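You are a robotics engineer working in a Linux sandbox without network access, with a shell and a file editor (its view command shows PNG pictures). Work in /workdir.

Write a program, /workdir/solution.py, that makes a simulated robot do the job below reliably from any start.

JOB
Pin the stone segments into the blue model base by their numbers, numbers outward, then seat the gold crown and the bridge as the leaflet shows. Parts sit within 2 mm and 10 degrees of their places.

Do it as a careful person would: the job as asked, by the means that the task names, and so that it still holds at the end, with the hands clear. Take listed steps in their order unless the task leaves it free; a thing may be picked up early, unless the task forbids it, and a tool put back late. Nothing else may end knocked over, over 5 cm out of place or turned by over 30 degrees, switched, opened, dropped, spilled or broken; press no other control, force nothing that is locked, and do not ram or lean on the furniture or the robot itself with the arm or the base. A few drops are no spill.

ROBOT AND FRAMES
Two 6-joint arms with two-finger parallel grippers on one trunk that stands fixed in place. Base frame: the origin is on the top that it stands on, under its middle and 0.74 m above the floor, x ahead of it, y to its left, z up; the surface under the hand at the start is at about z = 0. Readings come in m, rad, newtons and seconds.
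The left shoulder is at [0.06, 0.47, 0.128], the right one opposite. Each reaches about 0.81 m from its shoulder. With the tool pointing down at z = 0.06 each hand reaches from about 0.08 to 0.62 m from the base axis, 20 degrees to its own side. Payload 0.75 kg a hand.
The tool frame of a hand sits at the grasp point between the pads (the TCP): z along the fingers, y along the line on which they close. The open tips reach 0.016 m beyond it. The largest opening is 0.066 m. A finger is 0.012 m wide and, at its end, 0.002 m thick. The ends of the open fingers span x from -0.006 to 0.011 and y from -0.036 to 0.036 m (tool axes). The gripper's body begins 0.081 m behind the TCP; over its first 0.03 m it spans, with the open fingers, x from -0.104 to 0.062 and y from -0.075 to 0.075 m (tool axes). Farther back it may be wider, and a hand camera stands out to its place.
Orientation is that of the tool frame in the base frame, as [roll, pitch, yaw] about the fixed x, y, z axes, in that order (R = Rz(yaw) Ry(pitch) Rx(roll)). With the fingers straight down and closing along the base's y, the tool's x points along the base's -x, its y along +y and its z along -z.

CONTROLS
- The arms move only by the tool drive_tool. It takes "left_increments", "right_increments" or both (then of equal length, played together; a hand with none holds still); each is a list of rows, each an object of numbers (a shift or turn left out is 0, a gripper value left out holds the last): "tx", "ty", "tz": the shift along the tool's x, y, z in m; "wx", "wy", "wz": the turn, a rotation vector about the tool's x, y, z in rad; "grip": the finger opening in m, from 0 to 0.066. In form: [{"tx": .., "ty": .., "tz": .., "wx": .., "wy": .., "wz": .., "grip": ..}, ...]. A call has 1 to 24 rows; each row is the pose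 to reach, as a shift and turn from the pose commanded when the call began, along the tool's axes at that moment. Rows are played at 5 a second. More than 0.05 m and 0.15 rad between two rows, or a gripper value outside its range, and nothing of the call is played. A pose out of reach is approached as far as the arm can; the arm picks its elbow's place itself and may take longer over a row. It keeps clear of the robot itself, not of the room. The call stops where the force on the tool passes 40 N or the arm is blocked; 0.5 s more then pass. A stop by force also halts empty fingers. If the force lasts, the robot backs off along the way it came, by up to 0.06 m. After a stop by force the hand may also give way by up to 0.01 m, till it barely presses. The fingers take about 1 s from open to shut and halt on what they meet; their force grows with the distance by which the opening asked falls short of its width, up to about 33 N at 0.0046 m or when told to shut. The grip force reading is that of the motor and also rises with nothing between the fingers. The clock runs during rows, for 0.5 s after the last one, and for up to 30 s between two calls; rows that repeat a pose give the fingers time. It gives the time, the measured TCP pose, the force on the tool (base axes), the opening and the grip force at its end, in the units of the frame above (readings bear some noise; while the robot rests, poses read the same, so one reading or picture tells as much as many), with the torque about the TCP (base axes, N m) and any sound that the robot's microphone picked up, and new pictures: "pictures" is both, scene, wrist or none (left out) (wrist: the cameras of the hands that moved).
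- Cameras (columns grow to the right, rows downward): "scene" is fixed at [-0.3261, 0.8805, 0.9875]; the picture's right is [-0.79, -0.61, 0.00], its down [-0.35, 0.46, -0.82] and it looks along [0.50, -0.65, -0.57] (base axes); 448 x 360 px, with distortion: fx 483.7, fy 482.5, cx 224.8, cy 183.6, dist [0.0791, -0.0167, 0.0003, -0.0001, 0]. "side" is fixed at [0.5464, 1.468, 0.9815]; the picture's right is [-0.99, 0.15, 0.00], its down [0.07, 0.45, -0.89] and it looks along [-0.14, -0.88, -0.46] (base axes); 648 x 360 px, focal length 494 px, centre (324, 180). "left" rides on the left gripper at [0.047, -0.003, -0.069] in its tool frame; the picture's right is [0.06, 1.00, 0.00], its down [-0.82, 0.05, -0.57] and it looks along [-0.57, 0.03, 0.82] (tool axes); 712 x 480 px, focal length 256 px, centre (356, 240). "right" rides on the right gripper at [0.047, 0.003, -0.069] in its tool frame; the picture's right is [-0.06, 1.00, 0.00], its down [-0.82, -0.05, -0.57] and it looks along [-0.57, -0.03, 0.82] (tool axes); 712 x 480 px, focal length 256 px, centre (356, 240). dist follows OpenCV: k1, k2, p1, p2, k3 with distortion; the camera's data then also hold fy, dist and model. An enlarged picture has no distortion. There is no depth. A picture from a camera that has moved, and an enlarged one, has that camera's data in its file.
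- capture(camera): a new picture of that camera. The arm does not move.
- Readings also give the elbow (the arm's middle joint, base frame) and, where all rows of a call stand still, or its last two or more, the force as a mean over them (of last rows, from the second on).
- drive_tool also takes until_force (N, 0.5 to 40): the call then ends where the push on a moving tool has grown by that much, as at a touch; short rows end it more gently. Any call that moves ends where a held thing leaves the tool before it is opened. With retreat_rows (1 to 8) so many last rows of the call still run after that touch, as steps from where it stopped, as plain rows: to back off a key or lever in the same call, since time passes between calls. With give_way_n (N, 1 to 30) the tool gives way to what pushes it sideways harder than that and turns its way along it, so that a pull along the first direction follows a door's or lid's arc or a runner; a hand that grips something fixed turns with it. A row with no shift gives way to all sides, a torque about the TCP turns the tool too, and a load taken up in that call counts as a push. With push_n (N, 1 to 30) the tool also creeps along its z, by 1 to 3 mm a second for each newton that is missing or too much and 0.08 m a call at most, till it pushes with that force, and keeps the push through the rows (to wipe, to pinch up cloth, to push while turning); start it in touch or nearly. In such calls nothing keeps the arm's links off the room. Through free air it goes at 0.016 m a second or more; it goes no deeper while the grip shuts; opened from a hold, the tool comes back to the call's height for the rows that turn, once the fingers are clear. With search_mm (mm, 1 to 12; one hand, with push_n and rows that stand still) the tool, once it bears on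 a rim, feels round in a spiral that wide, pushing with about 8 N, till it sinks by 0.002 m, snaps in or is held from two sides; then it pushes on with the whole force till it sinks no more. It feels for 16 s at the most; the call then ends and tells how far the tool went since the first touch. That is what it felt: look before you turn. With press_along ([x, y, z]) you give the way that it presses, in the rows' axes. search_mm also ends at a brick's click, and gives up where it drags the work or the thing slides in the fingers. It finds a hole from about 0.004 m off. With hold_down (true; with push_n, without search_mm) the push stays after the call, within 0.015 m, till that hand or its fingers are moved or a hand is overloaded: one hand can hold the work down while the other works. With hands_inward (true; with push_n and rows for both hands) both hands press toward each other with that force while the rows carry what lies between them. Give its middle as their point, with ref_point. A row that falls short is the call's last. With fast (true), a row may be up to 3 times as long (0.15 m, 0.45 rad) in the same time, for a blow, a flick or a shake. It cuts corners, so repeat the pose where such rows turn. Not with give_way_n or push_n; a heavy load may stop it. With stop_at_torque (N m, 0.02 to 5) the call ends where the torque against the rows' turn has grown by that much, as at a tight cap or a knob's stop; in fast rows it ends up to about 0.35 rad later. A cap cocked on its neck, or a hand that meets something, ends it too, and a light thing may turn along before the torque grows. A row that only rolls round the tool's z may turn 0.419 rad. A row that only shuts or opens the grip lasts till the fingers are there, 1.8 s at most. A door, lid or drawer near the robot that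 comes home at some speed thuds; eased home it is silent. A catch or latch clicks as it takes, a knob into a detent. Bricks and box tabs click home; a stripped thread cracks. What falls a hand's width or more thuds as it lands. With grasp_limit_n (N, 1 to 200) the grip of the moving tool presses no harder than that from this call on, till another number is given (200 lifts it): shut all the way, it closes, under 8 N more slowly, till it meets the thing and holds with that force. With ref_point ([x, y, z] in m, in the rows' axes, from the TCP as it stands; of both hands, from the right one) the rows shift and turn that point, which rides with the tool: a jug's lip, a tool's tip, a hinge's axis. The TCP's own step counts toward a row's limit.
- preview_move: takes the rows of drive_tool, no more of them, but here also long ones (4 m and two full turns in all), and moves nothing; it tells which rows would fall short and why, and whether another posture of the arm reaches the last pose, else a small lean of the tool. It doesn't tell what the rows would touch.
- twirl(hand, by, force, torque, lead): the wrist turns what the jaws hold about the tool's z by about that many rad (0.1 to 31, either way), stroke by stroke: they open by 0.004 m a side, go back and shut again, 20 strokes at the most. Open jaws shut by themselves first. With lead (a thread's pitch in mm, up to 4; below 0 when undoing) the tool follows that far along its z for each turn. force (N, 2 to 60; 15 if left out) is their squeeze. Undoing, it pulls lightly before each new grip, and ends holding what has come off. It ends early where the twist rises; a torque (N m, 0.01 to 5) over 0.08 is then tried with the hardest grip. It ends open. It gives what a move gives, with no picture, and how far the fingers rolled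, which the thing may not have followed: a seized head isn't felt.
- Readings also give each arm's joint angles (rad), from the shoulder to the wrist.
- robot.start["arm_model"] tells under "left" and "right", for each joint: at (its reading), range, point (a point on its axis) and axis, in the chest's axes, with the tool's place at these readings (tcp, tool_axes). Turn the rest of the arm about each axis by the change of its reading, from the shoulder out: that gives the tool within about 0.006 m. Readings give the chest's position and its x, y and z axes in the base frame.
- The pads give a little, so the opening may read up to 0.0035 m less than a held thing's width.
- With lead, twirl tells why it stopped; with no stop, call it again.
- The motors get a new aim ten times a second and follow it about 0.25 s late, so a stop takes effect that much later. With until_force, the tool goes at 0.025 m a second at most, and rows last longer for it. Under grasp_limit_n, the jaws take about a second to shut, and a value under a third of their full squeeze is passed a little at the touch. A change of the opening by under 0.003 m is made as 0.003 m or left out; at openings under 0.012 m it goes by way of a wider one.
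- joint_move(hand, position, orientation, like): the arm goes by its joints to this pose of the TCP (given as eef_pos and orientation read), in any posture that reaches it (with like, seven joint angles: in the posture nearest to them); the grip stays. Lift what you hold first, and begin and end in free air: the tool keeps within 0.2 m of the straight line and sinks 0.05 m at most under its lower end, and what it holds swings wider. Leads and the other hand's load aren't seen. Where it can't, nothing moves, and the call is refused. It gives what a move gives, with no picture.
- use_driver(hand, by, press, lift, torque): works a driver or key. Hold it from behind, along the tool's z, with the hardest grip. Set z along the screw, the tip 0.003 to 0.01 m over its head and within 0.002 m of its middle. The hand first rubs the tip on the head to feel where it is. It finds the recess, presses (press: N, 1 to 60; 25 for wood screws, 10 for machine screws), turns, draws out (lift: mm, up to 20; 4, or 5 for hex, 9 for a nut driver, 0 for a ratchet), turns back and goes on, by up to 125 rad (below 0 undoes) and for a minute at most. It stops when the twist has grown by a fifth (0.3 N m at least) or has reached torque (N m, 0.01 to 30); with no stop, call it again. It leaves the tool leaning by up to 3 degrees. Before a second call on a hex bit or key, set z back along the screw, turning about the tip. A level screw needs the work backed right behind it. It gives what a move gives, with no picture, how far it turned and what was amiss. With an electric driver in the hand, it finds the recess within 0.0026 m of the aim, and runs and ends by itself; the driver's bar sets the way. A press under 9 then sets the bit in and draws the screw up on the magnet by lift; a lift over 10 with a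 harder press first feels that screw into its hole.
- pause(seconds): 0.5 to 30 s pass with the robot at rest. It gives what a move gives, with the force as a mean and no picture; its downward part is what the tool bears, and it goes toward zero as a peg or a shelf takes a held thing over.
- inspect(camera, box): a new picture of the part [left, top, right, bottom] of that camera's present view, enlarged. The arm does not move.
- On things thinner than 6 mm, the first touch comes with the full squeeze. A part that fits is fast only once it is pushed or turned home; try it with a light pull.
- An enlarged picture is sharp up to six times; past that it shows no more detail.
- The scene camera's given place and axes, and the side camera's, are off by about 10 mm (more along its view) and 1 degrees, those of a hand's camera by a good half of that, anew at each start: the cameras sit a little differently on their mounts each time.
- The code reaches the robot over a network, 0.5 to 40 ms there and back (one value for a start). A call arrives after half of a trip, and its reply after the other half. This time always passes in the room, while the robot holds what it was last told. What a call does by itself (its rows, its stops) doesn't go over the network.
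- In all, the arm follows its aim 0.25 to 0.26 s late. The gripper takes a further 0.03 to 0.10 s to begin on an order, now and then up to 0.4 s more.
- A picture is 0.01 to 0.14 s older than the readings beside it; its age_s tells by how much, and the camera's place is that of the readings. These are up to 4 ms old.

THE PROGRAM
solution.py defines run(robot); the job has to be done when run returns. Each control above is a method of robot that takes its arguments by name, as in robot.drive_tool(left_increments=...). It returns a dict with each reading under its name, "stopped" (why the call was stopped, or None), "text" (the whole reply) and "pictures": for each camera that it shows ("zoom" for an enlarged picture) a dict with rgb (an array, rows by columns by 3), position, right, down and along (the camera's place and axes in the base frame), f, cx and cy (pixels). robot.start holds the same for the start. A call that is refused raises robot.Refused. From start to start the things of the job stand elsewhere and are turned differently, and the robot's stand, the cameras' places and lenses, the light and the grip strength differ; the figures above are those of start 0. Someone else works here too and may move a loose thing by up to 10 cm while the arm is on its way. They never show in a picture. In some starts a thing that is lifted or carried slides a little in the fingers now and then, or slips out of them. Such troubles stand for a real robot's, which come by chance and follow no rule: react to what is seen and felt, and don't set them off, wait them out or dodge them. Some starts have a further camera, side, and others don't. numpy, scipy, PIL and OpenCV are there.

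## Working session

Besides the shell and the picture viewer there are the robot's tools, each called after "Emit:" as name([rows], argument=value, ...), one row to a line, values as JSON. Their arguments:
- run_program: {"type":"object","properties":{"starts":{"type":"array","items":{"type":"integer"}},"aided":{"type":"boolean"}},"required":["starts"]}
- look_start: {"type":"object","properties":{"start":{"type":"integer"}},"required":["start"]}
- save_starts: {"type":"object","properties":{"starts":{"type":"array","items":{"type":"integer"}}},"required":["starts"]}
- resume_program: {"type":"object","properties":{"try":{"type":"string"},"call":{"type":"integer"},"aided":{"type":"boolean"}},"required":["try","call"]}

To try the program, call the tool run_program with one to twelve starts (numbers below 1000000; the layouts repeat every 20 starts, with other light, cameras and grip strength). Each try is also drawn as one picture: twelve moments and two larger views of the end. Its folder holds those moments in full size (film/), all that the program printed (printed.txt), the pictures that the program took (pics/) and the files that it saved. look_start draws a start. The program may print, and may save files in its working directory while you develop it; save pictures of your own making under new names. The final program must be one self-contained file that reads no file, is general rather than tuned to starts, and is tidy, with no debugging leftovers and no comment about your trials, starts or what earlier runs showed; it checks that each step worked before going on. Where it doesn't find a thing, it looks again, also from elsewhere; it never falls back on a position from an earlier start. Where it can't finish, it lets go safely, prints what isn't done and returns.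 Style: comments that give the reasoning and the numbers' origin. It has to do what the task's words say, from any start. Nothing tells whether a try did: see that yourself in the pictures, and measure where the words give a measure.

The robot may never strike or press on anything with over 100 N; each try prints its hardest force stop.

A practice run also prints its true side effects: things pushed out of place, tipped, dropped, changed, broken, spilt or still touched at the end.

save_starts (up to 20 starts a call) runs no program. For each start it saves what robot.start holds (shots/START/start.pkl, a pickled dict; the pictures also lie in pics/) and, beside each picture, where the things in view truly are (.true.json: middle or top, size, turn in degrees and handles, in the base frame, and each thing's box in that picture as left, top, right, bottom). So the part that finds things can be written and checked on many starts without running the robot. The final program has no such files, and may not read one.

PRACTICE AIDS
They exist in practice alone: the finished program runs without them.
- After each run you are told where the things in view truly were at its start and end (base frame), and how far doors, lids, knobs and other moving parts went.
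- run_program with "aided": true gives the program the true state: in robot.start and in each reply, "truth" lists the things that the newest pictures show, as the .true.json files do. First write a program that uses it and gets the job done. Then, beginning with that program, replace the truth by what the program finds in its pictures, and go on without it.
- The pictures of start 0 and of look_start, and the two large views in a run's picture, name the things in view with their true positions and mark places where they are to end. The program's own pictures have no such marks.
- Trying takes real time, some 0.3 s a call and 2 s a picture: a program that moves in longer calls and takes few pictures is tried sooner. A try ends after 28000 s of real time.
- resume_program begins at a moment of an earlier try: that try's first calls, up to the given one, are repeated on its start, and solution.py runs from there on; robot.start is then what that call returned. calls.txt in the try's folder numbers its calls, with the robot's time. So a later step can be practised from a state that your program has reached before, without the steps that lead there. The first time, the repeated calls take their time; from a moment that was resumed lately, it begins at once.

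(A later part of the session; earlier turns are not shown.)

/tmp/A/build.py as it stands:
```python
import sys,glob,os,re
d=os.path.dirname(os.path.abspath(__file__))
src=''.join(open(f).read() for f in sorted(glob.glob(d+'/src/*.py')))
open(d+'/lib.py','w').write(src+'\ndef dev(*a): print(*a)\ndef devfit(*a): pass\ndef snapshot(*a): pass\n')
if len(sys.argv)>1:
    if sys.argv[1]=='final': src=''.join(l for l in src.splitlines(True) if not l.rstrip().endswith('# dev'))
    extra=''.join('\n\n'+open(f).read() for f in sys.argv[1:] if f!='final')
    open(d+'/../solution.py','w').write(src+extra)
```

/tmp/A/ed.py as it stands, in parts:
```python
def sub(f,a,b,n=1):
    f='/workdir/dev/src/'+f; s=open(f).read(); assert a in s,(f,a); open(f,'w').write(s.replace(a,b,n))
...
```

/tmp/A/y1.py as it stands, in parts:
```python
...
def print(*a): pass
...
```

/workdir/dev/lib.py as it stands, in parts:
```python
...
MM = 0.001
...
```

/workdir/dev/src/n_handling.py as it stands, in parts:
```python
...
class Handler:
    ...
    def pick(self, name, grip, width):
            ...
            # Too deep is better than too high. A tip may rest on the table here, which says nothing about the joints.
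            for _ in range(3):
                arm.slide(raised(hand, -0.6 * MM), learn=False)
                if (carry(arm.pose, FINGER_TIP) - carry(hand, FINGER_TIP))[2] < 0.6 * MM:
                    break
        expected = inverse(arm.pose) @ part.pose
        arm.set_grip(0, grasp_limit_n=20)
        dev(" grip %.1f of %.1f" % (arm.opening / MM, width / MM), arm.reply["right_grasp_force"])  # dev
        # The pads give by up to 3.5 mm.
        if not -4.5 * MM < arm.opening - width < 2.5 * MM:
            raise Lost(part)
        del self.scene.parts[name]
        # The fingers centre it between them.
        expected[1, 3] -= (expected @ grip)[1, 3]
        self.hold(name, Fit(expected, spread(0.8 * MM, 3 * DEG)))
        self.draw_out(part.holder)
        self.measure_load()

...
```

```bash
cd /workdir/dev; cat src/o_job.py src/l_planning.py
```

```text
# ---------------------------------------------------------------------------
# The job
# ---------------------------------------------------------------------------

class Job:
    # So many troubles with one part, and it is left out.
    PATIENCE = 10

    def __init__(self, robot):
        self.arm, self.scene = Arm(robot), Scene()
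        self.mover = Mover(self.arm, self.scene)
        self.scout = Scout(self.mover)
        self.handler = Handler(self.scout)
        self.mapped = False     # whether the Scene is up to date
        self.current = None     # the name of the part that is being worked on
        self.checked = set()    # the parts that were last seen well seated
        self.troubles = dict.fromkeys([None, *PARTS], 0)
        self.troubles_in_hand = 0

    def check(self, name):
        """Makes sure that a part sits right; one that stands high is pressed, and else taken out again."""
        self.current = name
        self.checked.discard(name)
        for depth in (6 * MM, 14 * MM, 0):
            if self.scout.height_in_seat(name) < 1.3 * MM:
                return self.checked.add(name)
            if depth:
                self.handler.press(name, depth)
        self.scene.parts[name].holder = None
        raise Trouble("it does not go home")

    def wanted(self):
        """The parts, in the leaflet's order, that are not given up; a cap also needs what it covers."""
        return [name for name in PARTS
                if all(self.troubles[each] < self.PATIENCE for each in (name, *COVERS.get(name, ())))]

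    def assemble(self):
        """Goes on from whatever state the work is in, to its end."""
        scene, handler = self.scene, self.handler
        if not scene.base:
            self.scout.calibrate()
        if not self.mapped:
            # Each survey holds the camera differently, so that the fingers hide something else.
            self.scout.explore(0.5 * np.sin(2.4 * sum(self.troubles.values())), handler.held)
            self.mapped = True
        dev(sorted(map(str, scene.parts)))  # dev
        if handler.held and (self.troubles_in_hand > 1 or handler.held not in self.wanted()):
            handler.set_down()
            raise Trouble("it has been set down for a new grip")
        for name in self.wanted():
            if name not in scene.seated:
                self.current = name
                dev("==", name)  # dev
                snapshot(self, "install %s" % name)  # dev
                if name not in scene.parts and name != handler.held:
                    raise Trouble("it has not been found")
                handler.install(name)
                self.check(name)
            elif name not in self.checked:
                self.check(name)
        # A later step may have upset an earlier one.
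        dev("== final")  # dev
        snapshot(self, "final")  # dev
        for name in sorted(self.wanted(), key=lambda name: COVERS.get(name, (name,))[-1]):
            self.check(name)

    def recover(self, trouble):
        """Gets the hand clear, and forgets what may no longer be true."""
        arm, scene, handler = self.arm, self.scene, self.handler
        self.troubles[self.current] += 1
        self.mapped = False
        if arm.has_lost_load():
            handler.hold(None, None)
        self.troubles_in_hand = self.troubles_in_hand + 1 if handler.held else 0
        lost = getattr(trouble, "thing", None)
        scene.racks = [rack for rack in scene.racks if rack is not lost]
        for name, part in list(scene.parts.items()):
            if part is lost or (name == self.current and part.holder is not scene.base):
                del scene.parts[name]
                self.checked.discard(name)
                scene.spots.append(Thing(SPOT, shift(*part.middle[:2], scene.level_at(part.middle))))
        self.lift()
        self.mover.note_failure(arm.joints)

    def lift(self):
        """Draws the hand straight up out of whatever it is among, without what it was not meant to hold."""
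        arm = self.arm
        with suppress(Trouble, arm.robot.Refused):
            if not self.handler.held and arm.grip == 0:
                arm.set_grip(arm.opening + SPARE_OPENING)
            if self.mover.lowest(arm.pose) < Mover.CRUISE_HEIGHT - 20 * MM:
                arm.slide(raised(arm.pose, HOVER))

    def work(self):
        while self.troubles[None] < self.PATIENCE and sum(self.troubles.values()) < 4 * self.PATIENCE:
            try:
                return self.assemble()
            except Exception as trouble:    # whatever it was, the remedy is to get clear and look again
                if DEV["calls"] > DEV.get("limit", 1e9): raise  # dev
                dev("TROUBLE", trouble if isinstance(trouble, Trouble) else "!!" + traceback.format_exc()[-900:])  # dev
                print(f"Looking again (part {self.current}): {trouble}.")
                self.recover(trouble)
                snapshot(self, "trouble")  # dev

    def withdraw(self):
        """Sets down what is still held, and takes the hand well away from the model."""
        with suppress(Trouble, self.arm.robot.Refused):
            if self.handler.held:
                self.handler.set_down()
        self.lift()
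        with suppress(Trouble, self.arm.robot.Refused):
            self.mover.travel(HUB)


def run(robot):
    park_left_arm(robot)
    job = Job(robot)
    job.work()
    job.withdraw()
    undone = [str(name) for name in PARTS if name not in job.checked]
    print("Not done: seating " + ", ".join(undone) + "." if undone
          else "All nine segments, the crown and the bridge are seated.")


# ---------------------------------------------------------------------------
# Choosing grips, and places at which to change them
# ---------------------------------------------------------------------------

HOVER = 30 * MM         # lifts a pin, or the fingertips, clear of the tallest teeth
SPARE_OPENING = 9 * MM  # of the fingers round a part; in the crowded arch, half of it
SQUEEZE = 1.2 * MM      # by which the opening reads less than the width of a held part


@dataclass
class Grips:
    """Poses of the hand in a part's axes, the part's width in each, and how poorly each holds."""
    poses: np.ndarray
    widths: np.ndarray
    costs: np.ndarray

    def __add__(self, other):
        return Grips(*(np.concatenate([getattr(self, key), getattr(other, key)])
                       for key in ("poses", "widths", "costs")))


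def faces_to_pinch(name):
    """Pairs of faces (mm): the turn from y to across them, their middle, half sizes and distance, and a cost."""
    if name in SEGMENTS:
        (_, _, left), (x, _, right) = CUTS[name]
        inner, ends = x + PROFILE[0][0] * np.sin(right * DEG), PARTS[name].lofts[0].corners[:, 0] / MM
        # The cut faces can't be held once there is a neighbour. The more they slant, the less
        # they hold, and the nearer the pads have to be to their outer edges.
        slant = left - right
        return [(0, (0, 0, 5.5), (inner, 5.5), 16.2, 0),
                (90, ((ends.min() + ends.max()) / 2, slant / 12, 7), (7 - slant / 30, 7),
                 np.ptp(ends), 0.7 + slant / 22)]
    middle, length = PARTS[name].middle / MM, np.ptp(PARTS[name].corners[:, 0]) / MM
    return [(0, (0, 0, 3.2), (4, 2.5), 10.6, 0), (90, (*middle[:2], 3.2), (4, 2.5), length, 0.5)]


@lru_cache(maxsize=None)
def grips_for(name):
    """Grips from all round each pair of faces, with the fingertips well on them."""
    pitches = np.array([0, 12, 25, 35, 42, 48, 55, 65, 78, 90, 103, 115, 132, 138, 155]) * DEG
    pitches = np.r_[pitches, -pitches[1:], np.pi] if name in COVERS else np.r_[pitches[:12], -pitches[1:12]]
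    # The hand may stop a millimetre or two short, so what counts is the strip just behind the tips.
    pad = FINGER_TIP + np.array([(x, 0, z) for x in np.linspace(-5.5, 5.5, 7) for z in (0, -1.5, -3)]) * MM
    poses, widths, costs = [], [], []
    for angle, middle, halves, width, cost in faces_to_pinch(name):
        faces = shift(*np.multiply(middle, MM)) @ turn("z", angle * DEG)
        for flip, pitch, x, z in product((0, np.pi), pitches, np.arange(-3, 4), (-0.25, 0.3)):
            hand = (shift(x * MM, 0, z * halves[1] * MM) @ turn("z", flip) @ turn("y", pitch)
                    @ FINGERS_DOWN @ shift(*-FINGER_TIP))
            share = np.clip((halves - abs(carry(hand, pad)[:, ::2]) / MM) / 1.5 + 0.5, 0, 1).prod(1).mean()
            if share > 0.36:
                poses.append(faces @ hand)
                widths.append(width * MM)
                costs.append(cost + 1.5 * (1 - share) + 0.08 * abs(x))
    return Grips(np.array(poses), np.array(widths), np.array(costs)) + grips_by_ends(name)


def grips_by_ends(name):
    """Grips on a part's top and its lowest end, only good for moving it from where no other grip has room."""
    low, high = PARTS[name].corners[:, 2].min(), PARTS[name].corners[:, 2].max()
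    ends = shift(0, 0, (low + high) / 2) @ turn("x", np.pi / 2)
    pitch, flip, x, z = np.array(list(product(np.arange(24) * 15 * DEG, (0, np.pi), (-3, 0, 3), (1.8, 3.5)))).T
    poses = ends @ turn("y", pitch) @ turn("z", flip) @ FINGERS_DOWN
    # The farther the tips get past the part's axis, the better.
    poses[:, :3, 3] = ends[:3, 3] + np.einsum("nij,nj->ni", poses[:, :3, :3],
                                              np.column_stack([x, 0 * x, z]) * MM - FINGER_TIP)
    return Grips(poses, np.full(len(poses), high - low), 4.4 + 0.1 * abs(x) - 0.35 * z)


def raised(hand, height):
    """The hand drawn up and away between its fingers' planes."""
    across = hand[..., :3, 1]
    moved = np.array(hand)
    moved[..., :3, 3] += height * unit(np.array([0, 0, 1]) - across * across[..., 2:])
    return moved


def room_to_work(mover, hand, width, spare, ignore):
    """The room for a hand to come down to a pose and leave it, shut on a part or opened."""
    joints = joints_for(np.array([raised(hand, height) for height in (0, 5 * MM, 13 * MM, HOVER)]))
    return min(mover.room(joints, opening, ignore, loaded=False) for opening in (width - SQUEEZE, width + spare))


@dataclass(eq=False)
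class Place:
    """A pose for a part, on the table or in the axes of the Thing that holds it there."""
    local: np.ndarray
    holder: Thing = None
    depth: float = 0.0      # how far the pin or the stump goes in
    slack: float = 0.0      # how far above it the part may be let go
    cost: float = 0.0       # of using it at all, on the scale of a Route's costs

    @property
    def pose(self):
        return self.local if self.holder is None else self.holder.pose @ self.local

    @property
    def poised(self):
        """The height from which a part is aimed: a pin just over its slot, a cap just over the teeth beside it."""
        return max(self.depth + 1.8 * MM, 9 * MM)

    @property
    def approach(self):
        """The height at which a part arrives: a pin has to pass over the teeth, too."""
        return HOVER + 2 * self.slack


class Route:
    """The cheapest way of a part to its seat, through up to two stops at which the grip is changed.

    The costs of each grip at each place begin as hopeful ones, from the arm's posture alone.
    Only those on the best route are checked for room, until that route stays the best.
    """
    STOP_COST = 3.0

    def __init__(self, mover, grips, start, seats, stops, ignore, leeway):
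        """Without a start (a Place), the part is in the hand by the last of the grips.

        The leeway is how much of the margins round things may be used up.
        """
        self.mover, self.grips, self.start, self.ignore, self.leeway = mover, grips, start, ignore, leeway
        self.places = seats + stops + ([start] if start else [])
        self.seats, self.stops = np.arange(len(seats)), len(seats) + np.arange(len(stops))
        poses = np.array([shift(0, 0, place.slack) @ place.pose for place in self.places])
        self.hands = poses[:, None] @ grips.poses
        self.costs = np.full(self.hands.shape[:2], np.inf)
        # Leant by over 60 degrees, the hand's body would meet the table.
        upright = self.hands[..., 2, 2] < -0.5
        self.costs[upright] = self.posture_costs(self.hands[upright])
        self.costs += [[place.cost] for place in self.places]
        # From low down, the camera sees a rack edge on and a die face on, and misjudges both by over a millimetre.
        eye_level = carry(grips.poses, mover.arm.camera[:3, 3])[:, 2]
        lowness = np.clip((55 * MM - eye_level) / (20 * MM), 0, 1)
        for stop in self.stops:
            self.costs[stop] += 2.5 * lowness * (self.places[stop].holder is not None)
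        self.checks = np.zeros(self.costs.shape, int)

    def posture_costs(self, hands):
        joints, above = joints_for(hands), joints_for(raised(hands, HOVER + 8 * MM))
        corners = hand_points(0.022)[ConvexHull(hand_points(0.022)).vertices]
        height = (hands[:, 2, :3] @ corners.T + hands[:, 2, 3:] + allowance(corners)).min(1) - TABLE_MARGIN
        # Within 0.12 m of the shoulder's axis, the robot may or may not let the fingers' rail pass.
        inmost = np.linalg.norm(carry(hands, HAND_BODY[0].corners)[..., :2] - SHOULDER[:2], axis=-1).min(1)
        usable = self.mover.possible(joints) & self.mover.possible(above) & (height > -self.leeway)
        spare = np.minimum(joints - JOINT_LOW, JOINT_HIGH - joints).min(1)
        costs = (0.6 * np.arccos(-hands[:, 2, 2].clip(-1, 1)) ** 3 + 4 * np.maximum(0.2 - spare, 0)
                 + 50 * np.maximum(0.12 - inmost, 0) + 1.5 * self.mover.failures_near(above))
        return np.where(usable, costs, np.inf)

    def check(self, place, grip):
        """Adds the cost of tight room to a grip at a place; the second time, it asks the robot."""
        hand = self.hands[place, grip]
        self.checks[place, grip] += 1
        if self.checks[place, grip] == 1:
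            spare = SPARE_OPENING / 2 if place in self.seats or self.leeway > MM else SPARE_OPENING
            room = room_to_work(self.mover, hand, self.grips.widths[grip], spare, self.ignore)
            self.costs[place, grip] += 0.8 * max(1 - room / MM, 0) ** 1.5 if room > -self.leeway else np.inf
            hopeless = room < -self.leeway - 6 * MM
        else:
            hopeless = not self.mover.is_allowed(hand, 12 * MM - 3 * self.leeway)
        if hopeless:    # then moving the fingertips a little won't help
            turned_alike = abs(self.grips.poses[:, :3, :3] - self.grips.poses[grip, :3, :3]).max((1, 2)) < 1e-6
            self.costs[place, turned_alike] = np.inf

    def cheapest(self):
        """The cost of the best route by the costs so far, and its steps: (place, grip) to take and to put."""
        taking = self.costs + self.grips.costs
        seat = self.seats[self.costs[self.seats].argmin(0)]
        onward, stages = self.costs[self.seats].min(0), []
        for _ in range(2 if len(self.stops) else 0):
            totals = taking[self.stops] + onward
            via = self.costs[self.stops] + totals.min(1)[:, None] + self.STOP_COST
            stages.append((via.min(0) < onward, via.argmin(0), totals.argmin(1)))
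            onward = np.minimum(onward, via.min(0))
        if self.start:
            grip = np.argmin(taking[-1] + onward)
            cost, steps = taking[-1, grip] + onward[grip], [(len(self.places) - 1, grip)]
        else:
            grip, cost, steps = len(onward) - 1, onward[-1], []
        for stopping, stop_for, grip_from in reversed(stages):
            if stopping[grip]:
                stop = stop_for[grip]
                steps += [(self.stops[stop], grip), (self.stops[stop], grip_from[stop])]
                grip = grip_from[stop]
        return cost, steps + [(seat[grip], grip)]

    def first_step(self, limit):
        """The cost of the best route, if below a limit, the number of its first grip and the Place to put the part."""
        for _ in range(2500):
            cost, steps = self.cheapest()
            if not cost < limit:
                break
            least = min(self.checks[step] for step in steps)
            if least == 2:
                place, grip = steps[1 if self.start else 0]
                return cost, grip, self.places[place]
            for step in steps:
                if self.checks[step] == least:
                    self.check(*step)
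        return np.inf, None, None
```

```bash
cd /workdir/dev; python3 - <<'E'
from ed import sub
sub('src/n_handling.py','''        # The pads give by up to 3.5 mm.
        if not -4.5 * MM < arm.opening - width < 2.5 * MM:''','''        # The pads give, and slanting faces may be met where they are up to 0.3 closer together than at their widest.
        if not 0.7 * width - 1.5 * MM < arm.opening < width + 2.5 * MM:''')
E
grep -n "0.7 \* width" src/n_handling.py; cat ed.py; cat vw.py; grep -n "crown" -A3 ../runs/036_start53/dev.txt | head -20; ls ../runs | tail -12
```

```text
def sub(f,a,b,n=1):
    f='/workdir/dev/src/'+f; s=open(f).read(); assert a in s,(f,a); open(f,'w').write(s.replace(a,b,n))
def between(f,a,b,new):
    """replace from the start of a up to (not including) b"""
    f='/workdir/dev/src/'+f; s=open(f).read(); i=s.index(a); j=s.index(b,i+1) if b else len(s); open(f,'w').write(s[:i]+new+s[j:])
"""python3 vw.py RUN cols scale pic... : pictures of a run with the fits drawn (prefix r = raw)."""
from dbg import *
import sys
def shape_of(n,opening=0.02):
    return {**PARTS,'base':model_with(()),'BASE':BASE,'rack0':RACKS[0],'rack1':RACKS[1],'stand':STAND,'spot':SPOT}.get(n) or hand_shape(round(opening,3))
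def picture(D,i):
    l=dict(D['pics'][i]); l['rgb']=cv2.imdecode(l['jpg'],1); p=Picture(l,l['pose']); p.reading,p.opening,p.hand=l['reading'],l['opening'],l['hand']; return p
def blockers_of(f,p): return [Thing(shape_of(n,p.opening),T) for n,T in f['blockers']]
if __name__=='__main__':
    D=load_run(sys.argv[1]); ims=[]; labels=[]
    for a in sys.argv[4:]:
        i=int(a.lstrip('r')); p=picture(D,i); im=show(p)
        if a[0]!='r':
            for f in D['fits']:
                if f['pic']==i: draw(im,p,shape_of(f['shape']),f['fit'][0],blockers_of(f,p))
        ims.append(im); labels.append(i)
    cv2.imwrite('/tmp/m.png',mont(ims,int(sys.argv[2]),float(sys.argv[3]),labels))
5:  46   48s p14 stand 0.75 [412, -264] [('crown', np.float64(0.93), 26), ('bridge', np.float64(0.93), 235)]
6-  49   53s p15  view 9 [0.97] 407 2 False
7-  53   64s p16  view 9 [0.95 0.95] 860 0 False
8-  57   72s p17  view 2 [0.96 0.95 0.95] 1286 102 True
--
27: 120  220s p35 ['1', '2', '3', '4', '5', '6', '7', '8', '9', 'bridge', 'crown']
28- 120  220s p35 == 1
29- 120  220s p35 SNAP install 1
30- 122  220s p35  plan 1 cost 1.3 tilt 48 w 16 to base
--
287: 608  841s p160 == crown
288: 608  841s p160 SNAP install crown
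289: 610  841s p160  plan crown cost 1.9 tilt 25 w 11 to base
290: 616  860s p161     fit crown m1.00 n54 (-1.7 -0.2 -0.9 | 0.2 0.5 0.3)
291- 621  868s p161  grip 9.2 of 10.6 20.7
292: 623  870s p162     fit crown m1.00 n28 (0.2 -0.1 -0.0 | 0.7 0.8 -0.5)
293: 629  880s p162 DROPPED crown (429.6 -387.9 52.4 | -163.0 34.6 -173.1)
294- 629  880s p162 TROUBLE test drop
295- 631  883s p162 SNAP trouble
296- 647  899s p167     fit base m0.90 n2395 (0.1 0.0 -0.7 | -0.1 -0.1 -0.1)
034_start130
034_start132
034_start138
035_start127
036_start40
036_start43
036_start45
036_start47
036_start50
036_start53
036_start56
036_start59Traceback (most recent call last):
  File "<stdin>", line 2, in <module>
  File "/workdir/dev/ed.py", line 2, in sub
    f='/workdir/dev/src/'+f; s=open(f).read(); assert a in s,(f,a); open(f,'w').write(s.replace(a,b,n))
                               ~~~~^^^
FileNotFoundError: [Errno 2] No such file or directory: '/workdir/dev/src/src/n_handling.py'
```

```bash
cd /workdir/dev; awk '/== crown/{f=1} f' ../runs/036_start53/dev.txt | cut -c1-170 | head -170
```

```text
 608  841s p160 == crown
 608  841s p160 SNAP install crown
 610  841s p160  plan crown cost 1.9 tilt 25 w 11 to base
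 616  860s p161     fit crown m1.00 n54 (-1.7 -0.2 -0.9 | 0.2 0.5 0.3)
 621  868s p161  grip 9.2 of 10.6 20.7
 623  870s p162     fit crown m1.00 n28 (0.2 -0.1 -0.0 | 0.7 0.8 -0.5)
 629  880s p162 DROPPED crown (429.6 -387.9 52.4 | -163.0 34.6 -173.1)
 629  880s p162 TROUBLE test drop
 631  883s p162 SNAP trouble
 647  899s p167     fit base m0.90 n2395 (0.1 0.0 -0.7 | -0.1 -0.1 -0.1)
 647  899s p167 survey 2 1 1 4 3 -0.636
 650  904s p168 stand 0.96 [42, -97] [('crown', np.float64(0.57), -150)]
 653  908s p169  view crown [1.] 164 17 False
 656  913s p170  view crown [1.   0.86] 271 18 False
 659  918s p171  view crown [1.   0.86 0.95] 399 14 False
 663  925s p172  view crown [1.   0.86 0.95 0.95] 524 12 False
 663  925s p172 ['1', '2', '3', '4', '5', '6', '7', '8', '9', 'bridge', 'crown']
 663  925s p172 == crown
 663  925s p172 SNAP install crown
 665  925s p172  plan crown cost 1.8 tilt 25 w 11 to base
 670  937s p173     fit crown m0.96 n67 (-0.6 0.5 -0.3 | 0.2 0.4 0.9)
 674  943s p173  grip 9.5 of 10.6 20.3
 676  944s p174     fit crown m0.89 n32 (-0.1 -0.0 0.2 | 0.1 0.9 0.1)
 680  949s p175     fit crown m0.89 n31 (-0.2 -0.1 -0.2 | -0.2 0.4 -0.2)
 681  949s p176     fit base m0.88 n1805 (0.7 0.2 1.0 | -0.2 -0.1 -0.0)
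 682  951s p176 SNAP insert crown
 683  951s p177     fit base m0.87 n1232 (-0.2 -0.1 -0.2 | -0.3 -0.0 0.0)
 684  951s p178     fit crown m0.96 n32 (-0.1 -0.1 -0.1 | -0.3 0.3 0.2)
 688  956s p178   over [ 0.4 -0.   9. ]
 689  958s p178   in [-2.7  0.   4.5] [-0.7, -0.9, 10.2]
 692  962s p178   over [-0.3  0.2  9.1]
 693  964s p178   in [-0.2 -0.9  4.2] [-0.3, 0.3, 7.7]
 694  965s p178   over [0.8 0.2 9.2]
 695  967s p178   in [ 0.3 -0.4  5.5] [0.4, -0.6, 8.8]
 697  968s p179     fit base m0.89 n1119 (0.0 -0.1 -0.0 | -0.4 -0.0 -0.0)
 698  968s p180     fit crown m0.87 n30 (-0.4 -0.1 0.3 | 0.1 -0.3 -0.2)
 701  973s p180   over [-1.  -0.5  9. ]
 702  974s p180   in [-0.5 -0.5  4.6] [0.9, -0.6, 4.0]
 703  976s p180   over [0.8 0.6 8.9]
 704  977s p180   in [-0.6 -1.2  5.8] [0.9, -1.3, 3.9]
 707  981s p180   over [ 1.2 -0.1  8.8]
 708  983s p180   in [-0.3  0.4  5.7] [1.9, 1.9, 8.0]
 710  984s p181     fit base m0.87 n1080 (-0.0 0.0 0.3 | -0.4 -0.1 0.2)
 711  984s p182     fit crown m0.83 n29 (-0.2 -0.0 0.0 | -0.5 -1.8 0.1)
 712  986s p182   over [ 1.2 -0.1  8.7]
 713  988s p182   in [ 1.  -1.   5.7] [-0.4, -1.4, 9.0]
 715  990s p182   over [ 1.2 -0.6  9.1]
 716  992s p182   in [ 0.7 -0.5  5.4] [0.9, 0.2, 9.5]
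 719  996s p182   over [-1.3  0.1  8.7]
 720  998s p182   in [-1.   0.6  5. ] [0.4, 2.5, 6.7]
 722  999s p183     fit base m0.87 n1244 (0.1 0.2 0.1 | -0.3 0.0 -0.2)
 723  999s p184     fit crown m0.81 n31 (0.4 0.1 -0.4 | -0.1 -1.5 -0.1)
 727 1005s p184   over [2.9 0.6 7.7]
 728 1006s p184   in [1.6 0.3 5.1] [-0.5, 1.9, 5.9]
 729 1008s p184 TROUBLE it does not go in
 729 1008s p184 SNAP trouble
 747 1025s p190     fit base m0.94 n494 (-0.1 -0.8 -0.3 | 0.4 0.1 -0.3)
 747 1025s p190 survey 2 1 1 5 3 -0.635
 747 1025s p190 ['1', '2', '3', '4', '5', '6', '7', '8', '9', 'bridge']
 747 1025s p190 == crown
 747 1025s p190 SNAP install crown
 748 1025s p190  plan crown cost 2.1 tilt 26 w 11 to base
 751 1033s p191     fit crown m0.56 n29 (0.0 -0.1 0.1 | -0.1 0.3 0.1)
 752 1033s p192     fit crown m0.89 n39 (4.8 0.1 3.9 | -1.3 -17.3 -0.5)
 752 1033s p192   swung 0.89 (4.8 0.1 3.9 | -1.3 -17.3 -0.5)
 752 1033s p192 NOWAY it has slid in the fingers
 753 1033s p192  plan crown cost 4.8 tilt 43 w 11 to base
 756 1038s p193     fit crown m0.97 n37 (0.2 -0.1 0.1 | -0.3 -0.1 0.1)
 757 1038s p194     fit base m0.90 n1710 (-0.1 0.7 -0.2 | -0.2 0.1 0.3)
 758 1040s p194 SNAP insert crown
 759 1040s p195     fit base m0.90 n1401 (0.0 -0.1 0.2 | -0.3 0.2 -0.2)
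 760 1040s p196     fit crown m0.95 n39 (0.0 -0.0 0.0 | 0.3 -0.2 0.0)
 760 1040s p196   over [0.1 0.5 9.8]
 761 1042s p196   in [-2.6 -1.   6.4] [-3.8, -3.8, 9.6]
 764 1046s p196   over [-0.2  0.2  9.4]
 765 1047s p196   in [-1.6 -0.3  5.8] [-1.6, -3.5, 9.4]
 766 1049s p196   over [-0.   0.8  8.3]
 767 1050s p196   in [-0.4  0.5  5.5] [-2.4, -3.6, 9.5]
 769 1052s p197     fit base m0.91 n1359 (-0.0 0.2 0.1 | -0.4 0.1 0.2)
 770 1052s p198     fit crown m0.67 n37 (-0.2 0.1 0.5 | 0.2 -1.3 -0.1)
 771 1052s p199     fit crown m0.98 n19 (-10.1 -0.0 -1.4 | 0.9 17.4 1.4)
 771 1052s p199   swung 0.67 (-0.2 0.1 0.5 | 0.2 -1.3 -0.1)
 773 1056s p199   over [1.  0.6 8.5]
 774 1058s p199   in [ 1.  -0.8  5.2] [0.2, -2.8, 7.2]
 778 1063s p199   over [0.2 0.  9.7]
 779 1065s p199   in [ 1.2 -0.1  5. ] [-3.3, -0.1, 6.4]
 781 1068s p199   over [ 0.2 -0.2  9.4]
 782 1069s p199   in [-0.4 -0.6  5.6] [-2.3, -3.2, 9.4]
 784 1071s p200     fit base m0.90 n1344 (0.3 -0.2 0.1 | -0.4 0.1 0.1)
 785 1071s p201     fit crown m0.86 n38 (-0.0 -0.0 0.9 | 0.2 0.8 0.1)
 785 1071s p201   over [0.3 0.6 9.3]
 786 1072s p201   in [0.  1.2 6. ] [-3.0, -2.5, 11.4]
 788 1076s p201   over [ 0.4 -0.7  9.3]
 789 1077s p201   in [-0.2 -0.7  6.1] [-1.2, -2.7, 8.8]
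 791 1080s p201   over [1.6 0.3 9. ]
 792 1082s p201   in [ 1.7 -0.6  5.6] [-1.6, -2.3, 9.4]
 794 1083s p202     fit base m0.89 n1365 (0.0 -0.0 -0.2 | -0.4 0.1 -0.0)
 795 1083s p203     fit crown m0.83 n38 (-0.2 0.1 0.1 | 0.1 -0.2 -0.3)
 798 1088s p203   over [0.8 0.5 8.4]
 799 1089s p203   in [ 0.3 -0.6  6.1] [-1.8, -4.0, 9.2]
 800 1091s p203 TROUBLE it does not go in
 801 1093s p203 SNAP trouble
 816 1106s p208     fit base m0.89 n1711 (-0.6 -0.0 -0.9 | 0.0 0.1 0.4)
 816 1106s p208 survey 2 1 0 4 3 -0.636
 816 1106s p208 ['1', '2', '3', '4', '5', '6', '7', '8', '9', 'bridge']
 821 1118s p208 TROUBLE it has been set down for a new grip
 822 1120s p208 SNAP trouble
 841 1136s p214     fit base m0.87 n2343 (0.3 -0.1 0.2 | 0.1 0.1 -0.1)
 841 1136s p214 survey 2 1 1 9 3 -0.636
 844 1142s p215 stand 0.92 [56, -82] [('crown', np.float64(0.63), -128)]
 847 1147s p216  view crown [1.] 136 43 False
 850 1153s p217  view crown [0.99 0.87] 280 59 False
 853 1156s p218  view crown [0.99 0.91 0.93] 450 83 False
 853 1156s p218 ['1', '2', '3', '4', '5', '6', '7', '8', '9', 'bridge', 'crown']
 853 1156s p218 == crown
 853 1156s p218 SNAP install crown
 855 1156s p218  plan crown cost 1.8 tilt 25 w 11 to base
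 859 1165s p219     fit crown m0.99 n54 (-0.3 0.5 0.0 | 0.3 -0.5 -0.7)
 863 1171s p219  grip 9.5 of 10.6 18.7
 865 1173s p220     fit crown m1.00 n28 (-0.1 -0.3 -0.1 | 0.4 0.2 0.7)
 869 1176s p221     fit crown m0.99 n28 (0.0 0.0 0.2 | 0.1 -0.8 0.2)
 870 1176s p222     fit base m0.91 n653 (0.0 -0.0 0.4 | 0.2 0.1 -0.0)
 871 1178s p222 SNAP insert crown
 872 1178s p223     fit base m0.86 n601 (0.0 -0.3 0.3 | 0.2 0.2 -0.0)
 873 1178s p224     fit crown m0.99 n27 (0.1 0.0 0.2 | 0.1 -0.0 -0.0)
 875 1182s p224   over [-0.4  0.3  8.8]
 876 1183s p224   in [-0.3  0.3  4.2] [0.3, 0.1, 9.5]
 879 1187s p224   over [ 0.7 -0.4  9.1]
 880 1189s p224   in [ 0.4 -0.6  4.1] [2.3, 0.0, 8.7]
 884 1194s p224   over [-0.9 -0.   9.1]
 885 1196s p224   in [-1.6 -0.2  4. ] [1.9, 1.2, 7.7]
 887 1197s p225     fit base m0.82 n540 (-0.2 0.1 0.0 | 0.2 0.3 -0.1)
 888 1197s p226     fit crown m0.99 n27 (-0.1 0.2 0.1 | 0.1 0.6 -0.3)
 889 1199s p226   over [1.3 0.5 9.8]
 890 1201s p226   in [0.4 0.  3.9] [1.5, 0.4, 7.9]
 892 1204s p226   over [ 1.7 -0.3  9.6]
 893 1205s p226   in [ 0.5 -0.4  3.8] [2.3, 1.0, 6.9]
 896 1209s p226   over [ 1.2 -0.3  8.6]
 897 1211s p226   in [1.6 0.2 4. ] [1.0, 1.9, 7.1]
 899 1212s p227     fit base m0.84 n479 (-0.0 -0.4 0.0 | 0.4 -0.2 0.0)
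 900 1212s p228     fit crown m0.95 n27 (0.0 -0.0 -0.1 | -0.3 -0.5 -0.3)
 902 1215s p228   over [-1.3 -0.1  9.6]
 903 1217s p228   in [ 0.3 -0.   3.8] [2.1, 0.6, 9.5]
 906 1221s p228   over [-1.4  0.1  8.8]
 907 1223s p228   in [-0.4  0.   3.7] [2.1, -0.6, 7.8]
 909 1226s p228   over [-0.9  0.2  9.2]
 910 1227s p228   in [-0.1  0.7  3.8] [2.2, 0.1, 8.0]
 912 1229s p229     fit base m0.82 n543 (0.0 0.2 0.2 | 0.2 0.1 -0.2)
 913 1229s p230     fit crown m0.97 n27 (-0.0 0.0 -0.1 | -0.1 -0.3 -0.3)
 914 1230s p230   over [-0.7 -0.4  9.4]
 915 1232s p230   in [-2.2 -1.1  3.5] [-0.2, -0.7, 6.9]
 916 1234s p230 TROUBLE it does not go in
 916 1234s p230 SNAP trouble
 934 1251s p236     fit base m0.91 n461 (0.5 0.2 -1.0 | 0.1 0.2 -0.2)
 934 1251s p236 survey 2 1 0 3 3 -0.635
 934 1251s p236 ['1', '2', '3', '4', '5', '6', '7', '8', '9', 'bridge']
 934 1251s p236 == crown
 934 1251s p236 SNAP install crown
 935 1251s p236  plan crown cost 2.1 tilt 23 w 11 to base
 938 1259s p237     fit crown m0.99 n26 (-0.0 0.0 0.3 | -0.1 0.4 -0.1)
 939 1259s p238     fit base m0.86 n654 (-0.2 -0.1 0.4 | -0.2 0.0 0.2)
 940 1261s p238 SNAP insert crown
 941 1261s p239     fit base m0.84 n534 (-0.2 -0.1 0.4 | -0.1 -0.3 -0.1)
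 942 1261s p240     fit crown m0.98 n26 (-0.0 0.0 0.1 | 0.1 0.5 -0.1)
 944 1264s p240   over [-0.3  0.7  8.9]
 945 1265s p240   in [-0.2  0.5  3.9] [2.1, -0.1, 10.1]
 946 1267s p240   over [0.5 0.1 8.6]
 947 1268s p240   in [ 1. -0.  4.] [1.6, 0.2, 9.6]
 949 1271s p240   over [-1.6 -0.1  8.4]
 950 1273s p240   in [-1.8  0.   4. ] [0.3, -1.2, 7.4]
```

```bash
cd /workdir/dev; python3 - <<'E'
from ed import sub
sub('n_handling.py','''        # The pads give by up to 3.5 mm.
        if not -4.5 * MM < arm.opening - width < 2.5 * MM:''','''        # The pads give, and on a wedge's slanting faces they may meet where it is only 0.7 times as wide.
        if not 0.7 * width - 1.5 * MM < arm.opening < width + 2.5 * MM:''')
E
grep -n "0.7 \* width" src/n_handling.py; python3 build.py xdev.py y1.py; python3 vw.py 036_start53 4 0.5 r161 r169 r170 r171 r172 r216 r217 r218; python3 -c "
from PIL import Image; print(Image.open('/tmp/m.png').size)"
```

```text
99:        if not 0.7 * width - 1.5 * MM < arm.opening < width + 2.5 * MM:
(1424, 480)
```

View /tmp/m.png

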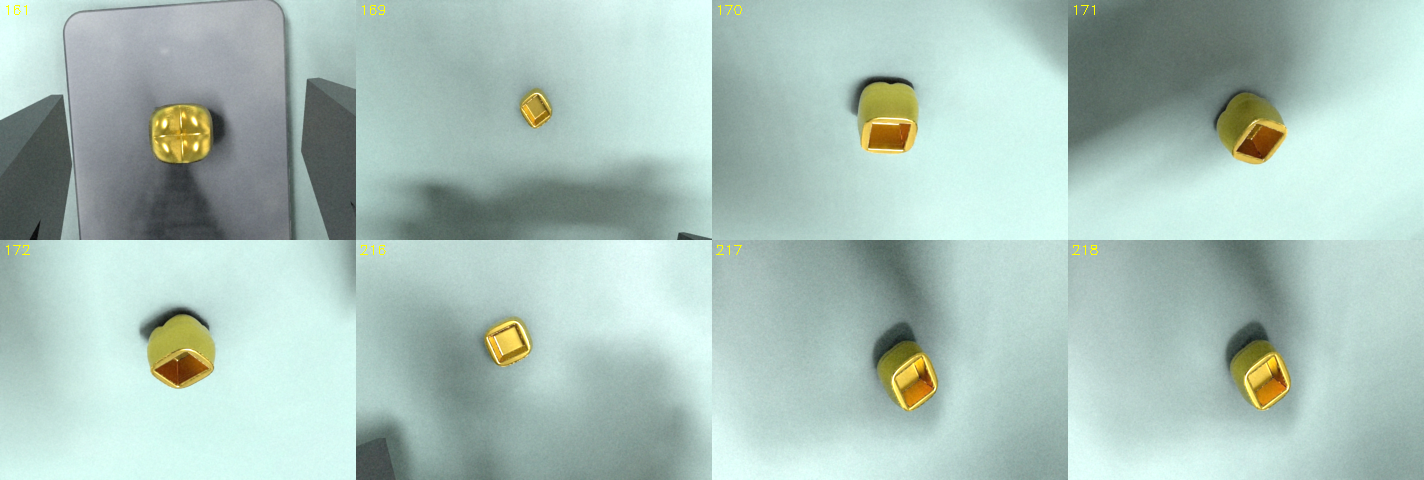

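```bash
cd /workdir/dev; cat src/d_parts.py src/c_solids.py
```

```text
# ---------------------------------------------------------------------------
# The parts (mm and degrees), fitted to close pictures of each from several sides
# ---------------------------------------------------------------------------

# Half of the stone's cross-section, as (y, z): under teeth, under a stump, and in the gap.
PROFILE = [(8.1, 0.0), (8.1, 11.05), (5.35, 17.0)]
DIE_PROFILE = [(8.1, 0.0), (8.1, 11.1), (5.3, 16.2)]
GAP_PROFILE = [(8.1, 0.0), (8.1, 11.1), (3.6, 15.4)]
# The pin's sections: thickness, width and z.
PIN = [(2.8, 6.9, 0.0), (2.8, 6.9, -7.0), (1.2, 4.1, -11.05)]
# Kinds of tooth: half length, half width, height, how square each side view is, and the plan.
TEETH = {"molar": (4.5, 5.1, 6.7, 5.8, 4.8, 3.5), "premolar": (3.1, 4.3, 6.85, 4.7, 4.5, 2.6),
         "canine": (3.45, 3.7, 8.1, 2.85, 1.4, 2.25), "central": (3.65, 3.1, 7.9, 8.0, 0.9, 2.85),
         "lateral": (2.8, 3.1, 7.9, 7.5, 0.9, 2.8)}
# The stumps' sections: length, width and z.
STUMPS = {"large": [(5.55, 6.3, 16.2), (3.95, 4.7, 20.35)], "small": [(4.15, 5.15, 16.2), (2.7, 3.8, 20.3)]}
# Each segment's two cut faces (x, y and turn), and what stands on it (kind, x, y and turn).
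CUTS = {1: ((-4.4, -0.05, 2.4), (4.45, 0.0, -1.4)), 2: ((-4.8, -0.15, 4.6), (4.85, -0.15, -4.3)),
        3: ((-10.05, -1.4, 19.8), (10.3, -1.1, -11.5)), 4: ((-6.95, -1.2, 20.7), (7.0, -1.2, -20.4)),
        5: ((-6.95, -1.25, 20.9), (7.0, -1.2, -20.1)), 6: ((-6.8, -0.75, 10.4), (6.8, -0.75, -15.6)),
        7: ((-3.4, -0.1, 4.4), (3.45, -0.1, -3.9)), 8: ((-4.4, -0.1, 3.2), (4.45, -0.15, -5.0)),
        9: ((-4.85, -0.05, 1.8), (4.85, -0.1, -2.9))}
TOPS = {1: [("molar", 0.0, 0.0, 0.0)], 2: [("large", 0.0, 0.0, 0.0)],
        3: [("premolar", 7.35, -0.55, -8.0), ("premolar", 0.45, -0.1, -1.0), ("canine", -6.85, -0.7, 11.0)],
        4: [("lateral", 4.2, -0.45, -12.0), ("central", -3.35, -0.3, 10.0)],
        5: [("central", 3.35, -0.3, -10.0), ("lateral", -4.2, -0.45, 12.0)],
        6: [("canine", 3.55, -0.15, -6.0), ("premolar", -3.75, -0.3, 6.0)],
        7: [("small", 0.0, 0.0, 0.0)], 8: [], 9: [("large", 0.0, 0.0, 0.0)]}
# The crown and the bridge's three teeth: sections (half length, half width, z) from the rim up.
MOLAR_CAP = [(4.55, 4.8, 0.0), (4.95, 5.35, 3.5), (4.8, 5.1, 5.65), (4.35, 4.4, 7.2), (2.7, 2.8, 7.9)]
CAPS = {2: MOLAR_CAP, 9: MOLAR_CAP,
        7: [(3.15, 3.95, 0.0), (3.35, 4.45, 3.6), (3.3, 4.15, 5.65), (2.9, 3.6, 7.1), (1.8, 3.0, 7.9)],
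        8: [(4.2, 4.75, 0.0), (4.55, 5.35, 3.5), (4.5, 5.0, 5.75), (4.0, 4.35, 7.3), (2.5, 2.7, 7.9)]}
# The stand: its plate's length, width and thickness, how high the posts reach, their
# lengths and widths, and where (x, y and turn) the crown and the bridge sit.
PLATE = (100.5, 40.1, 9.7, 22.0)
POSTS = {2: (8.0, 8.75), 7: (6.1, 7.8), 9: (8.0, 8.75)}
SEATS = {"crown": (28.2, 0.0, 0.0), "bridge": (-20.2, 0.0, 0.0)}


def placed(rings, x, y, angle):
    return carry(shift(x, y, 0) @ turn("z", angle * DEG), np.reshape(rings, (-1, 3))).reshape(np.shape(rings))


def oval(length, width, squareness, z):
    angles = (np.arange(16) + 0.5) * np.pi / 8
    ring = np.column_stack([np.cos(angles), np.sin(angles)])
    ring /= (abs(ring) ** squareness).sum(1, keepdims=True) ** (1 / squareness)
    return np.column_stack([ring * (length, width), np.full(16, z)])


def stone_body(profile, cuts):
    """The cross-section, swept in an arc from one cut face through the pin's axis to the other."""
    ring = [(0, y, z) for y, z in profile] + [(0, -y, z) for y, z in reversed(profile)]
    arc = np.polyfit((-1, 0, 1), (cuts[0], (0, 0, 0), cuts[1]), 2)
    return Loft([placed(ring, *np.polyval(arc, along)) for along in np.linspace(-1, 1, 5)], "stone")


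def top_piece(kind, x, y, angle):
    if kind in STUMPS:
        return Loft(placed([rounded(length, width, 0.5, z) for length, width, z in STUMPS[kind]], x, y, angle),
                    "red", crease=60 * DEG, trust=0.7)
    length, width, height, square_x, square_y, plan = TEETH[kind]
    rings = [oval(length * np.sqrt(1 - (0.98 * share) ** square_x), width * np.sqrt(1 - (0.98 * share) ** square_y),
                  plan, PROFILE[2][1] + share * height) for share in (0, 0.3, 0.55, 0.75, 0.9, 1)]
    return Loft(placed(rings, x, y, angle), "stone", crease=np.pi, trust=0.4, spacing=1.2)


def segment_shape(number):
    profile = GAP_PROFILE if number == 8 else DIE_PROFILE if number in (2, 7, 9) else PROFILE
    return Shape([stone_body(profile, CUTS[number]),
                  Loft([rectangle(*section) for section in PIN], "brass", crease=15 * DEG)] +
                 [top_piece(*top) for top in TOPS[number]])


# Each cap covers the segments with these numbers, and has the axes of the middle one.
COVERS = {"crown": (2,), "bridge": (7, 8, 9)}


def over_segment(name, number, rings):
    """Rings that are given over a segment, in the axes of the cap that covers it."""
    covered = COVERS[name]
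    pose = inverse(SLOTS[covered[len(covered) // 2]]) @ SLOTS[number]
    return placed(rings, *pose[:2, 3] / MM, heading(pose) / DEG)


def cap_shape(name):
    return Shape([Loft(over_segment(name, number, [oval(length, width, 3.2, z) for length, width, z in CAPS[number]]),
                       "gold" if name == "crown" else "white", crease=np.pi) for number in COVERS[name]])


def stand_shape():
    length, width, top, post_top = PLATE
    posts = [placed(over_segment(name, number, [rectangle(*POSTS[number], z) for z in (top, post_top)]), *SEATS[name])
             for name in COVERS for number in COVERS[name] if number in POSTS]
    return Shape([Loft([rounded(length, width, 2.5, z) for z in (1, top)], "dark", crease=50 * DEG, spacing=1.5)] +
                 [Loft(rings, "black") for rings in posts])


SEGMENTS = {number: segment_shape(number) for number in CUTS}
PARTS = {**SEGMENTS, **{name: cap_shape(name) for name in COVERS}}
STAND = stand_shape()
ON_STAND = {name: shift(x * MM, y * MM, PLATE[3] * MM) @ turn("z", angle * DEG)
            for name, (x, y, angle) in SEATS.items()}
ON_BASE = {**SLOTS, "crown": SLOTS[2] @ shift(0, 0, DIE_PROFILE[2][1] * MM),
           "bridge": SLOTS[8] @ shift(0, 0, DIE_PROFILE[2][1] * MM)}


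@lru_cache(maxsize=None)
def model_with(seated):
    """The base's top with the named parts in it. The fingers may hide most of its outline, but not all of those too."""
    top = Loft([[(x, y, z) for x, y in BASE_OUTLINE] for z in (-0.05, 0)], "blue", spacing=1.5)
    parts = [loft.moved(ON_BASE[name]) for name in seated for loft in PARTS[name].lofts if loft.paint != "brass"]
    return Shape([top] + parts, [slot_outline(pose) for pose in SLOTS.values()])


# The numbers on the outer faces, in squares of half a millimetre, centred 5.6 mm above the foot.
DIGIT_ROWS = """
    ....++.... ...+##+... ...+##+... .....+++.. .++#####+. ....+++... .########. ...+##+... ...+##+...
    ..+###+... .+######+. ..######+. ....+###.. .#######+. ..+#####.. .########. .+######+. .+######..
    .#####+... .###..###. .###..###. ....####.. .##+...... .+##+.##+. ......+##. .###..###. .###.+##+.
    .#..##+... .##...+##. .##...+##. ...+#+##.. .##+...... .##+...+.. ......##+. .##+..+##. .##...+##.
    ....##+... ......+##. ......+##. ...##.##.. .##++++... .##....... .....+##.. .##+..+##. .##...+##.
    ....##+... ......##+. ....+###.. ..##..##.. .#######.. .##+####.. .....##... ..######.. .##+..+##.
    ....##+... ....+###.. ....###+.. .+#+..##.. .###++###. .###++###. ....##+... ..+#####.. .###++###.
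    ....##+... ...+###... .....+###. .##...##.. .++...+##. .##+..+##. ...+##.... .##+..+##. ..####+##.
    ....##+... ..+##+.... .......##. +##+####++ .......##+ .##....##. ...###.... +##....##+ ...++..##.
    ....##+... .+##+..... .+#....##+ ########## .++....##+ .##+..+##. ...##+.... +##....##+ ..+...+##.
    ....##+... .###...... .###..+##. ......##+. .##+..###. .###..###. ...##..... .##+..+##. .###.+##+.
    .########. +########+ .+######+. ......##.. .+######+. ..######+. ..+##..... .+######+. .+######..
    .++++++++. .########. ..++##++.. ......##.. ..++##+... ...+##+... ..+++..... ...+##+... ...+#++...
""".split()
DIGITS = {number: np.array([[".+#".index(mark) for mark in row] for row in DIGIT_ROWS[number - 1::9]], np.float32)
          for number in SEGMENTS}


# ---------------------------------------------------------------------------
# Solid models: what the camera's edges are matched with
# ---------------------------------------------------------------------------

class Loft:
    """A solid skinned over rings of corners (rings x corners x 3, in mm).

    Faces that meet at more than `crease` show an edge; else only the outline shows.
    `trust` weighs its edges in a fit: low where the model is only a likeness.
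    """

    def __init__(self, rings, paint, crease=20 * DEG, trust=1.0, spacing=0.7):
        rings = np.asarray(rings, float) * MM
        self.paint, self.trust = paint, trust
        self.corners = rings.reshape(-1, 3)
        hull = ConvexHull(self.corners)
        self.outer_corners = self.corners[hull.vertices]
        self.planes = np.unique(hull.equations.round(6), axis=0)

        beside = np.roll(rings, -1, axis=1)
        sides = unit(np.cross(beside[1:] - rings[:-1], rings[1:] - beside[:-1]))
        caps = unit(np.cross(rings, beside).sum(1))
        faces = np.concatenate([np.broadcast_to(-caps[0], (1,) + sides.shape[1:]), sides,
                                np.broadcast_to(caps[-1], (1,) + sides.shape[1:])])
        faces = faces * np.sign(caps[0] @ (rings[-1] - rings[0]).mean(0))
        pairs = [(rings, beside, faces[:-1], faces[1:]),
                 (rings[:-1], rings[1:], np.roll(faces[1:-1], 1, axis=1), faces[1:-1])]
        start, end, one, other = (np.concatenate([p[i].reshape(-1, 3) for p in pairs]) for i in range(4))
        sharp = (one * other).sum(1) < np.cos(crease)
        self.samples = edge_samples(start, end, one, other, sharp, spacing * MM)

    def moved(self, pose):
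        other = copy(self)
        other.corners, other.outer_corners = carry(pose, self.corners), carry(pose, self.outer_corners)
        other.planes = self.planes @ inverse(pose)
        directions = (self.samples[:, 3:12].reshape(-1, 3, 3) @ pose[:3, :3].T).reshape(-1, 9)
        other.samples = np.column_stack([carry(pose, self.samples[:, :3]), directions, self.samples[:, 12]])
        return other


def edge_samples(start, end, one, other, sharp, spacing):
    """Rows of point, direction, the two faces' normals and sharpness, evenly along edges."""
    counts = np.maximum(np.round(np.linalg.norm(end - start, axis=1) / spacing), 1).astype(int)
    edge = np.repeat(np.arange(len(start)), counts)
    along = np.concatenate([(np.arange(n) + 0.5) / n for n in counts])[:, None]
    points = start[edge] + along * (end - start)[edge]
    return np.column_stack([points, unit(end - start)[edge], one[edge], other[edge], sharp[edge]])


class Shape:
    """A rigid thing: lofts, and outlines (mm) that are cut into its upper faces."""

    def __init__(self, lofts, outlines=()):
        self.lofts = lofts
        blocks = [loft.samples for loft in lofts]
        for outline in np.asarray(outlines, float) * MM:
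            up = np.tile([0.0, 0.0, 1.0], (len(outline), 1))
            blocks.append(edge_samples(outline, np.roll(outline, -1, axis=0), up, up, np.ones(len(up)), 0.7 * MM))
        samples = np.concatenate(blocks)
        self.points, self.directions, self.one, self.other = np.split(samples[:, :12], 4, axis=1)
        self.sharp = samples[:, 12] > 0
        self.owner = np.concatenate([np.full(len(b), i if i < len(lofts) else 0) for i, b in enumerate(blocks)])
        self.trust = np.array([loft.trust for loft in lofts])[self.owner]
        corners = np.concatenate([loft.outer_corners for loft in lofts])
        self.hull = ConvexHull(corners)
        self.corners = corners[self.hull.vertices]
        self.middle = (corners.min(0) + corners.max(0)) / 2
        self.radius = np.linalg.norm(corners - self.middle, axis=1).max()

    def shown_edges(self, eye):
        """The samples that show from a point in its own axes, and the way across each edge."""
        sight = eye - self.points
        front_one, front_other = (self.one * sight).sum(1) > 0, (self.other * sight).sum(1) > 0
        shown = np.flatnonzero((front_one != front_other) | (self.sharp & front_one))
        for index, loft in enumerate(self.lofts):
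            shown = shown[(self.owner[shown] == index) | ~hidden_by(loft, eye, self.points[shown], -0.05 * MM)]
        across = np.where(self.sharp[shown, None], np.cross(self.directions[shown], sight[shown]),
                          self.one[shown] + self.other[shown])
        return shown, unit(across)


def hidden_by(loft, eye, points, margin):
    """Which points the loft's hull, grown by a margin, hides from the eye."""
    at_eye = loft.planes[:, :3] @ eye + loft.planes[:, 3] - margin
    rate = (points - eye) @ loft.planes[:, :3].T
    crossing = -at_eye / np.where(rate == 0, 1e-12, rate)
    enters = np.where(rate < 0, crossing, 0).max(1)
    return enters < np.where(rate >= 0, crossing, 1).min(1).clip(max=1)


def rectangle(length, width, z):
    return [(length / 2 * i, width / 2 * j, z) for i, j in ((1, 1), (-1, 1), (-1, -1), (1, -1))]


def rounded(length, width, corner, z):
    """A ring like a rectangle with its corners cut."""
    half = [(length / 2, width / 2 - corner), (length / 2 - corner, width / 2),
            (corner - length / 2, width / 2), (-length / 2, width / 2 - corner)]
    return [(side * x, side * y, z) for side in (1, -1) for x, y in half]


def box(x, y, z, paint="black", spacing=8.0):
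    """The box that spans the ranges x, y and z (mm)."""
    return Loft([[(x[i], y[j], level) for i, j in ((1, 1), (0, 1), (0, 0), (1, 0))] for level in z], paint,
                spacing=spacing)


def circle(radius, z, x=0.0, y=0.0, corners=12):
    """A ring of corners that encloses a circle."""
    angles = np.arange(corners) * 2 * np.pi / corners
    radius = radius / np.cos(np.pi / corners)
    return np.column_stack([x + radius * np.cos(angles), y + radius * np.sin(angles), np.full(corners, z)])


@dataclass(eq=False)
class Thing:
    """A shape in its place, and how far the arm is to stay from it."""
    shape: Shape
    pose: np.ndarray
    margin: float = 3 * MM

    @property
    def middle(self):
        return carry(self.pose, self.shape.middle)

    def distances(self, points, reach):
        """How far points lie outside of it (a little less by its corners), up to `reach`."""
        found = np.full(len(points), reach)
        near = np.flatnonzero(((points - self.middle) ** 2).sum(1) < (self.shape.radius + reach) ** 2)
        if len(near):
            local = carry(inverse(self.pose), points[near])
            for loft in self.shape.lofts:
                found[near] = np.minimum(found[near], (local @ loft.planes[:, :3].T + loft.planes[:, 3]).max(1))
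        return found


def clearances(points, things, reach=15 * MM):
    """The room (up to `reach`) between each point and the nearest thing, beyond that thing's margin."""
    flat = points.reshape(-1, 3)
    low, high, found = flat.min(0), flat.max(0), np.full(len(flat), reach)
    for thing in things:
        if np.linalg.norm(thing.middle - np.clip(thing.middle, low, high)) < thing.shape.radius + reach + thing.margin:
            found = np.minimum(found, thing.distances(flat, reach + thing.margin) - thing.margin)
    return found.reshape(points.shape[:-1])
```

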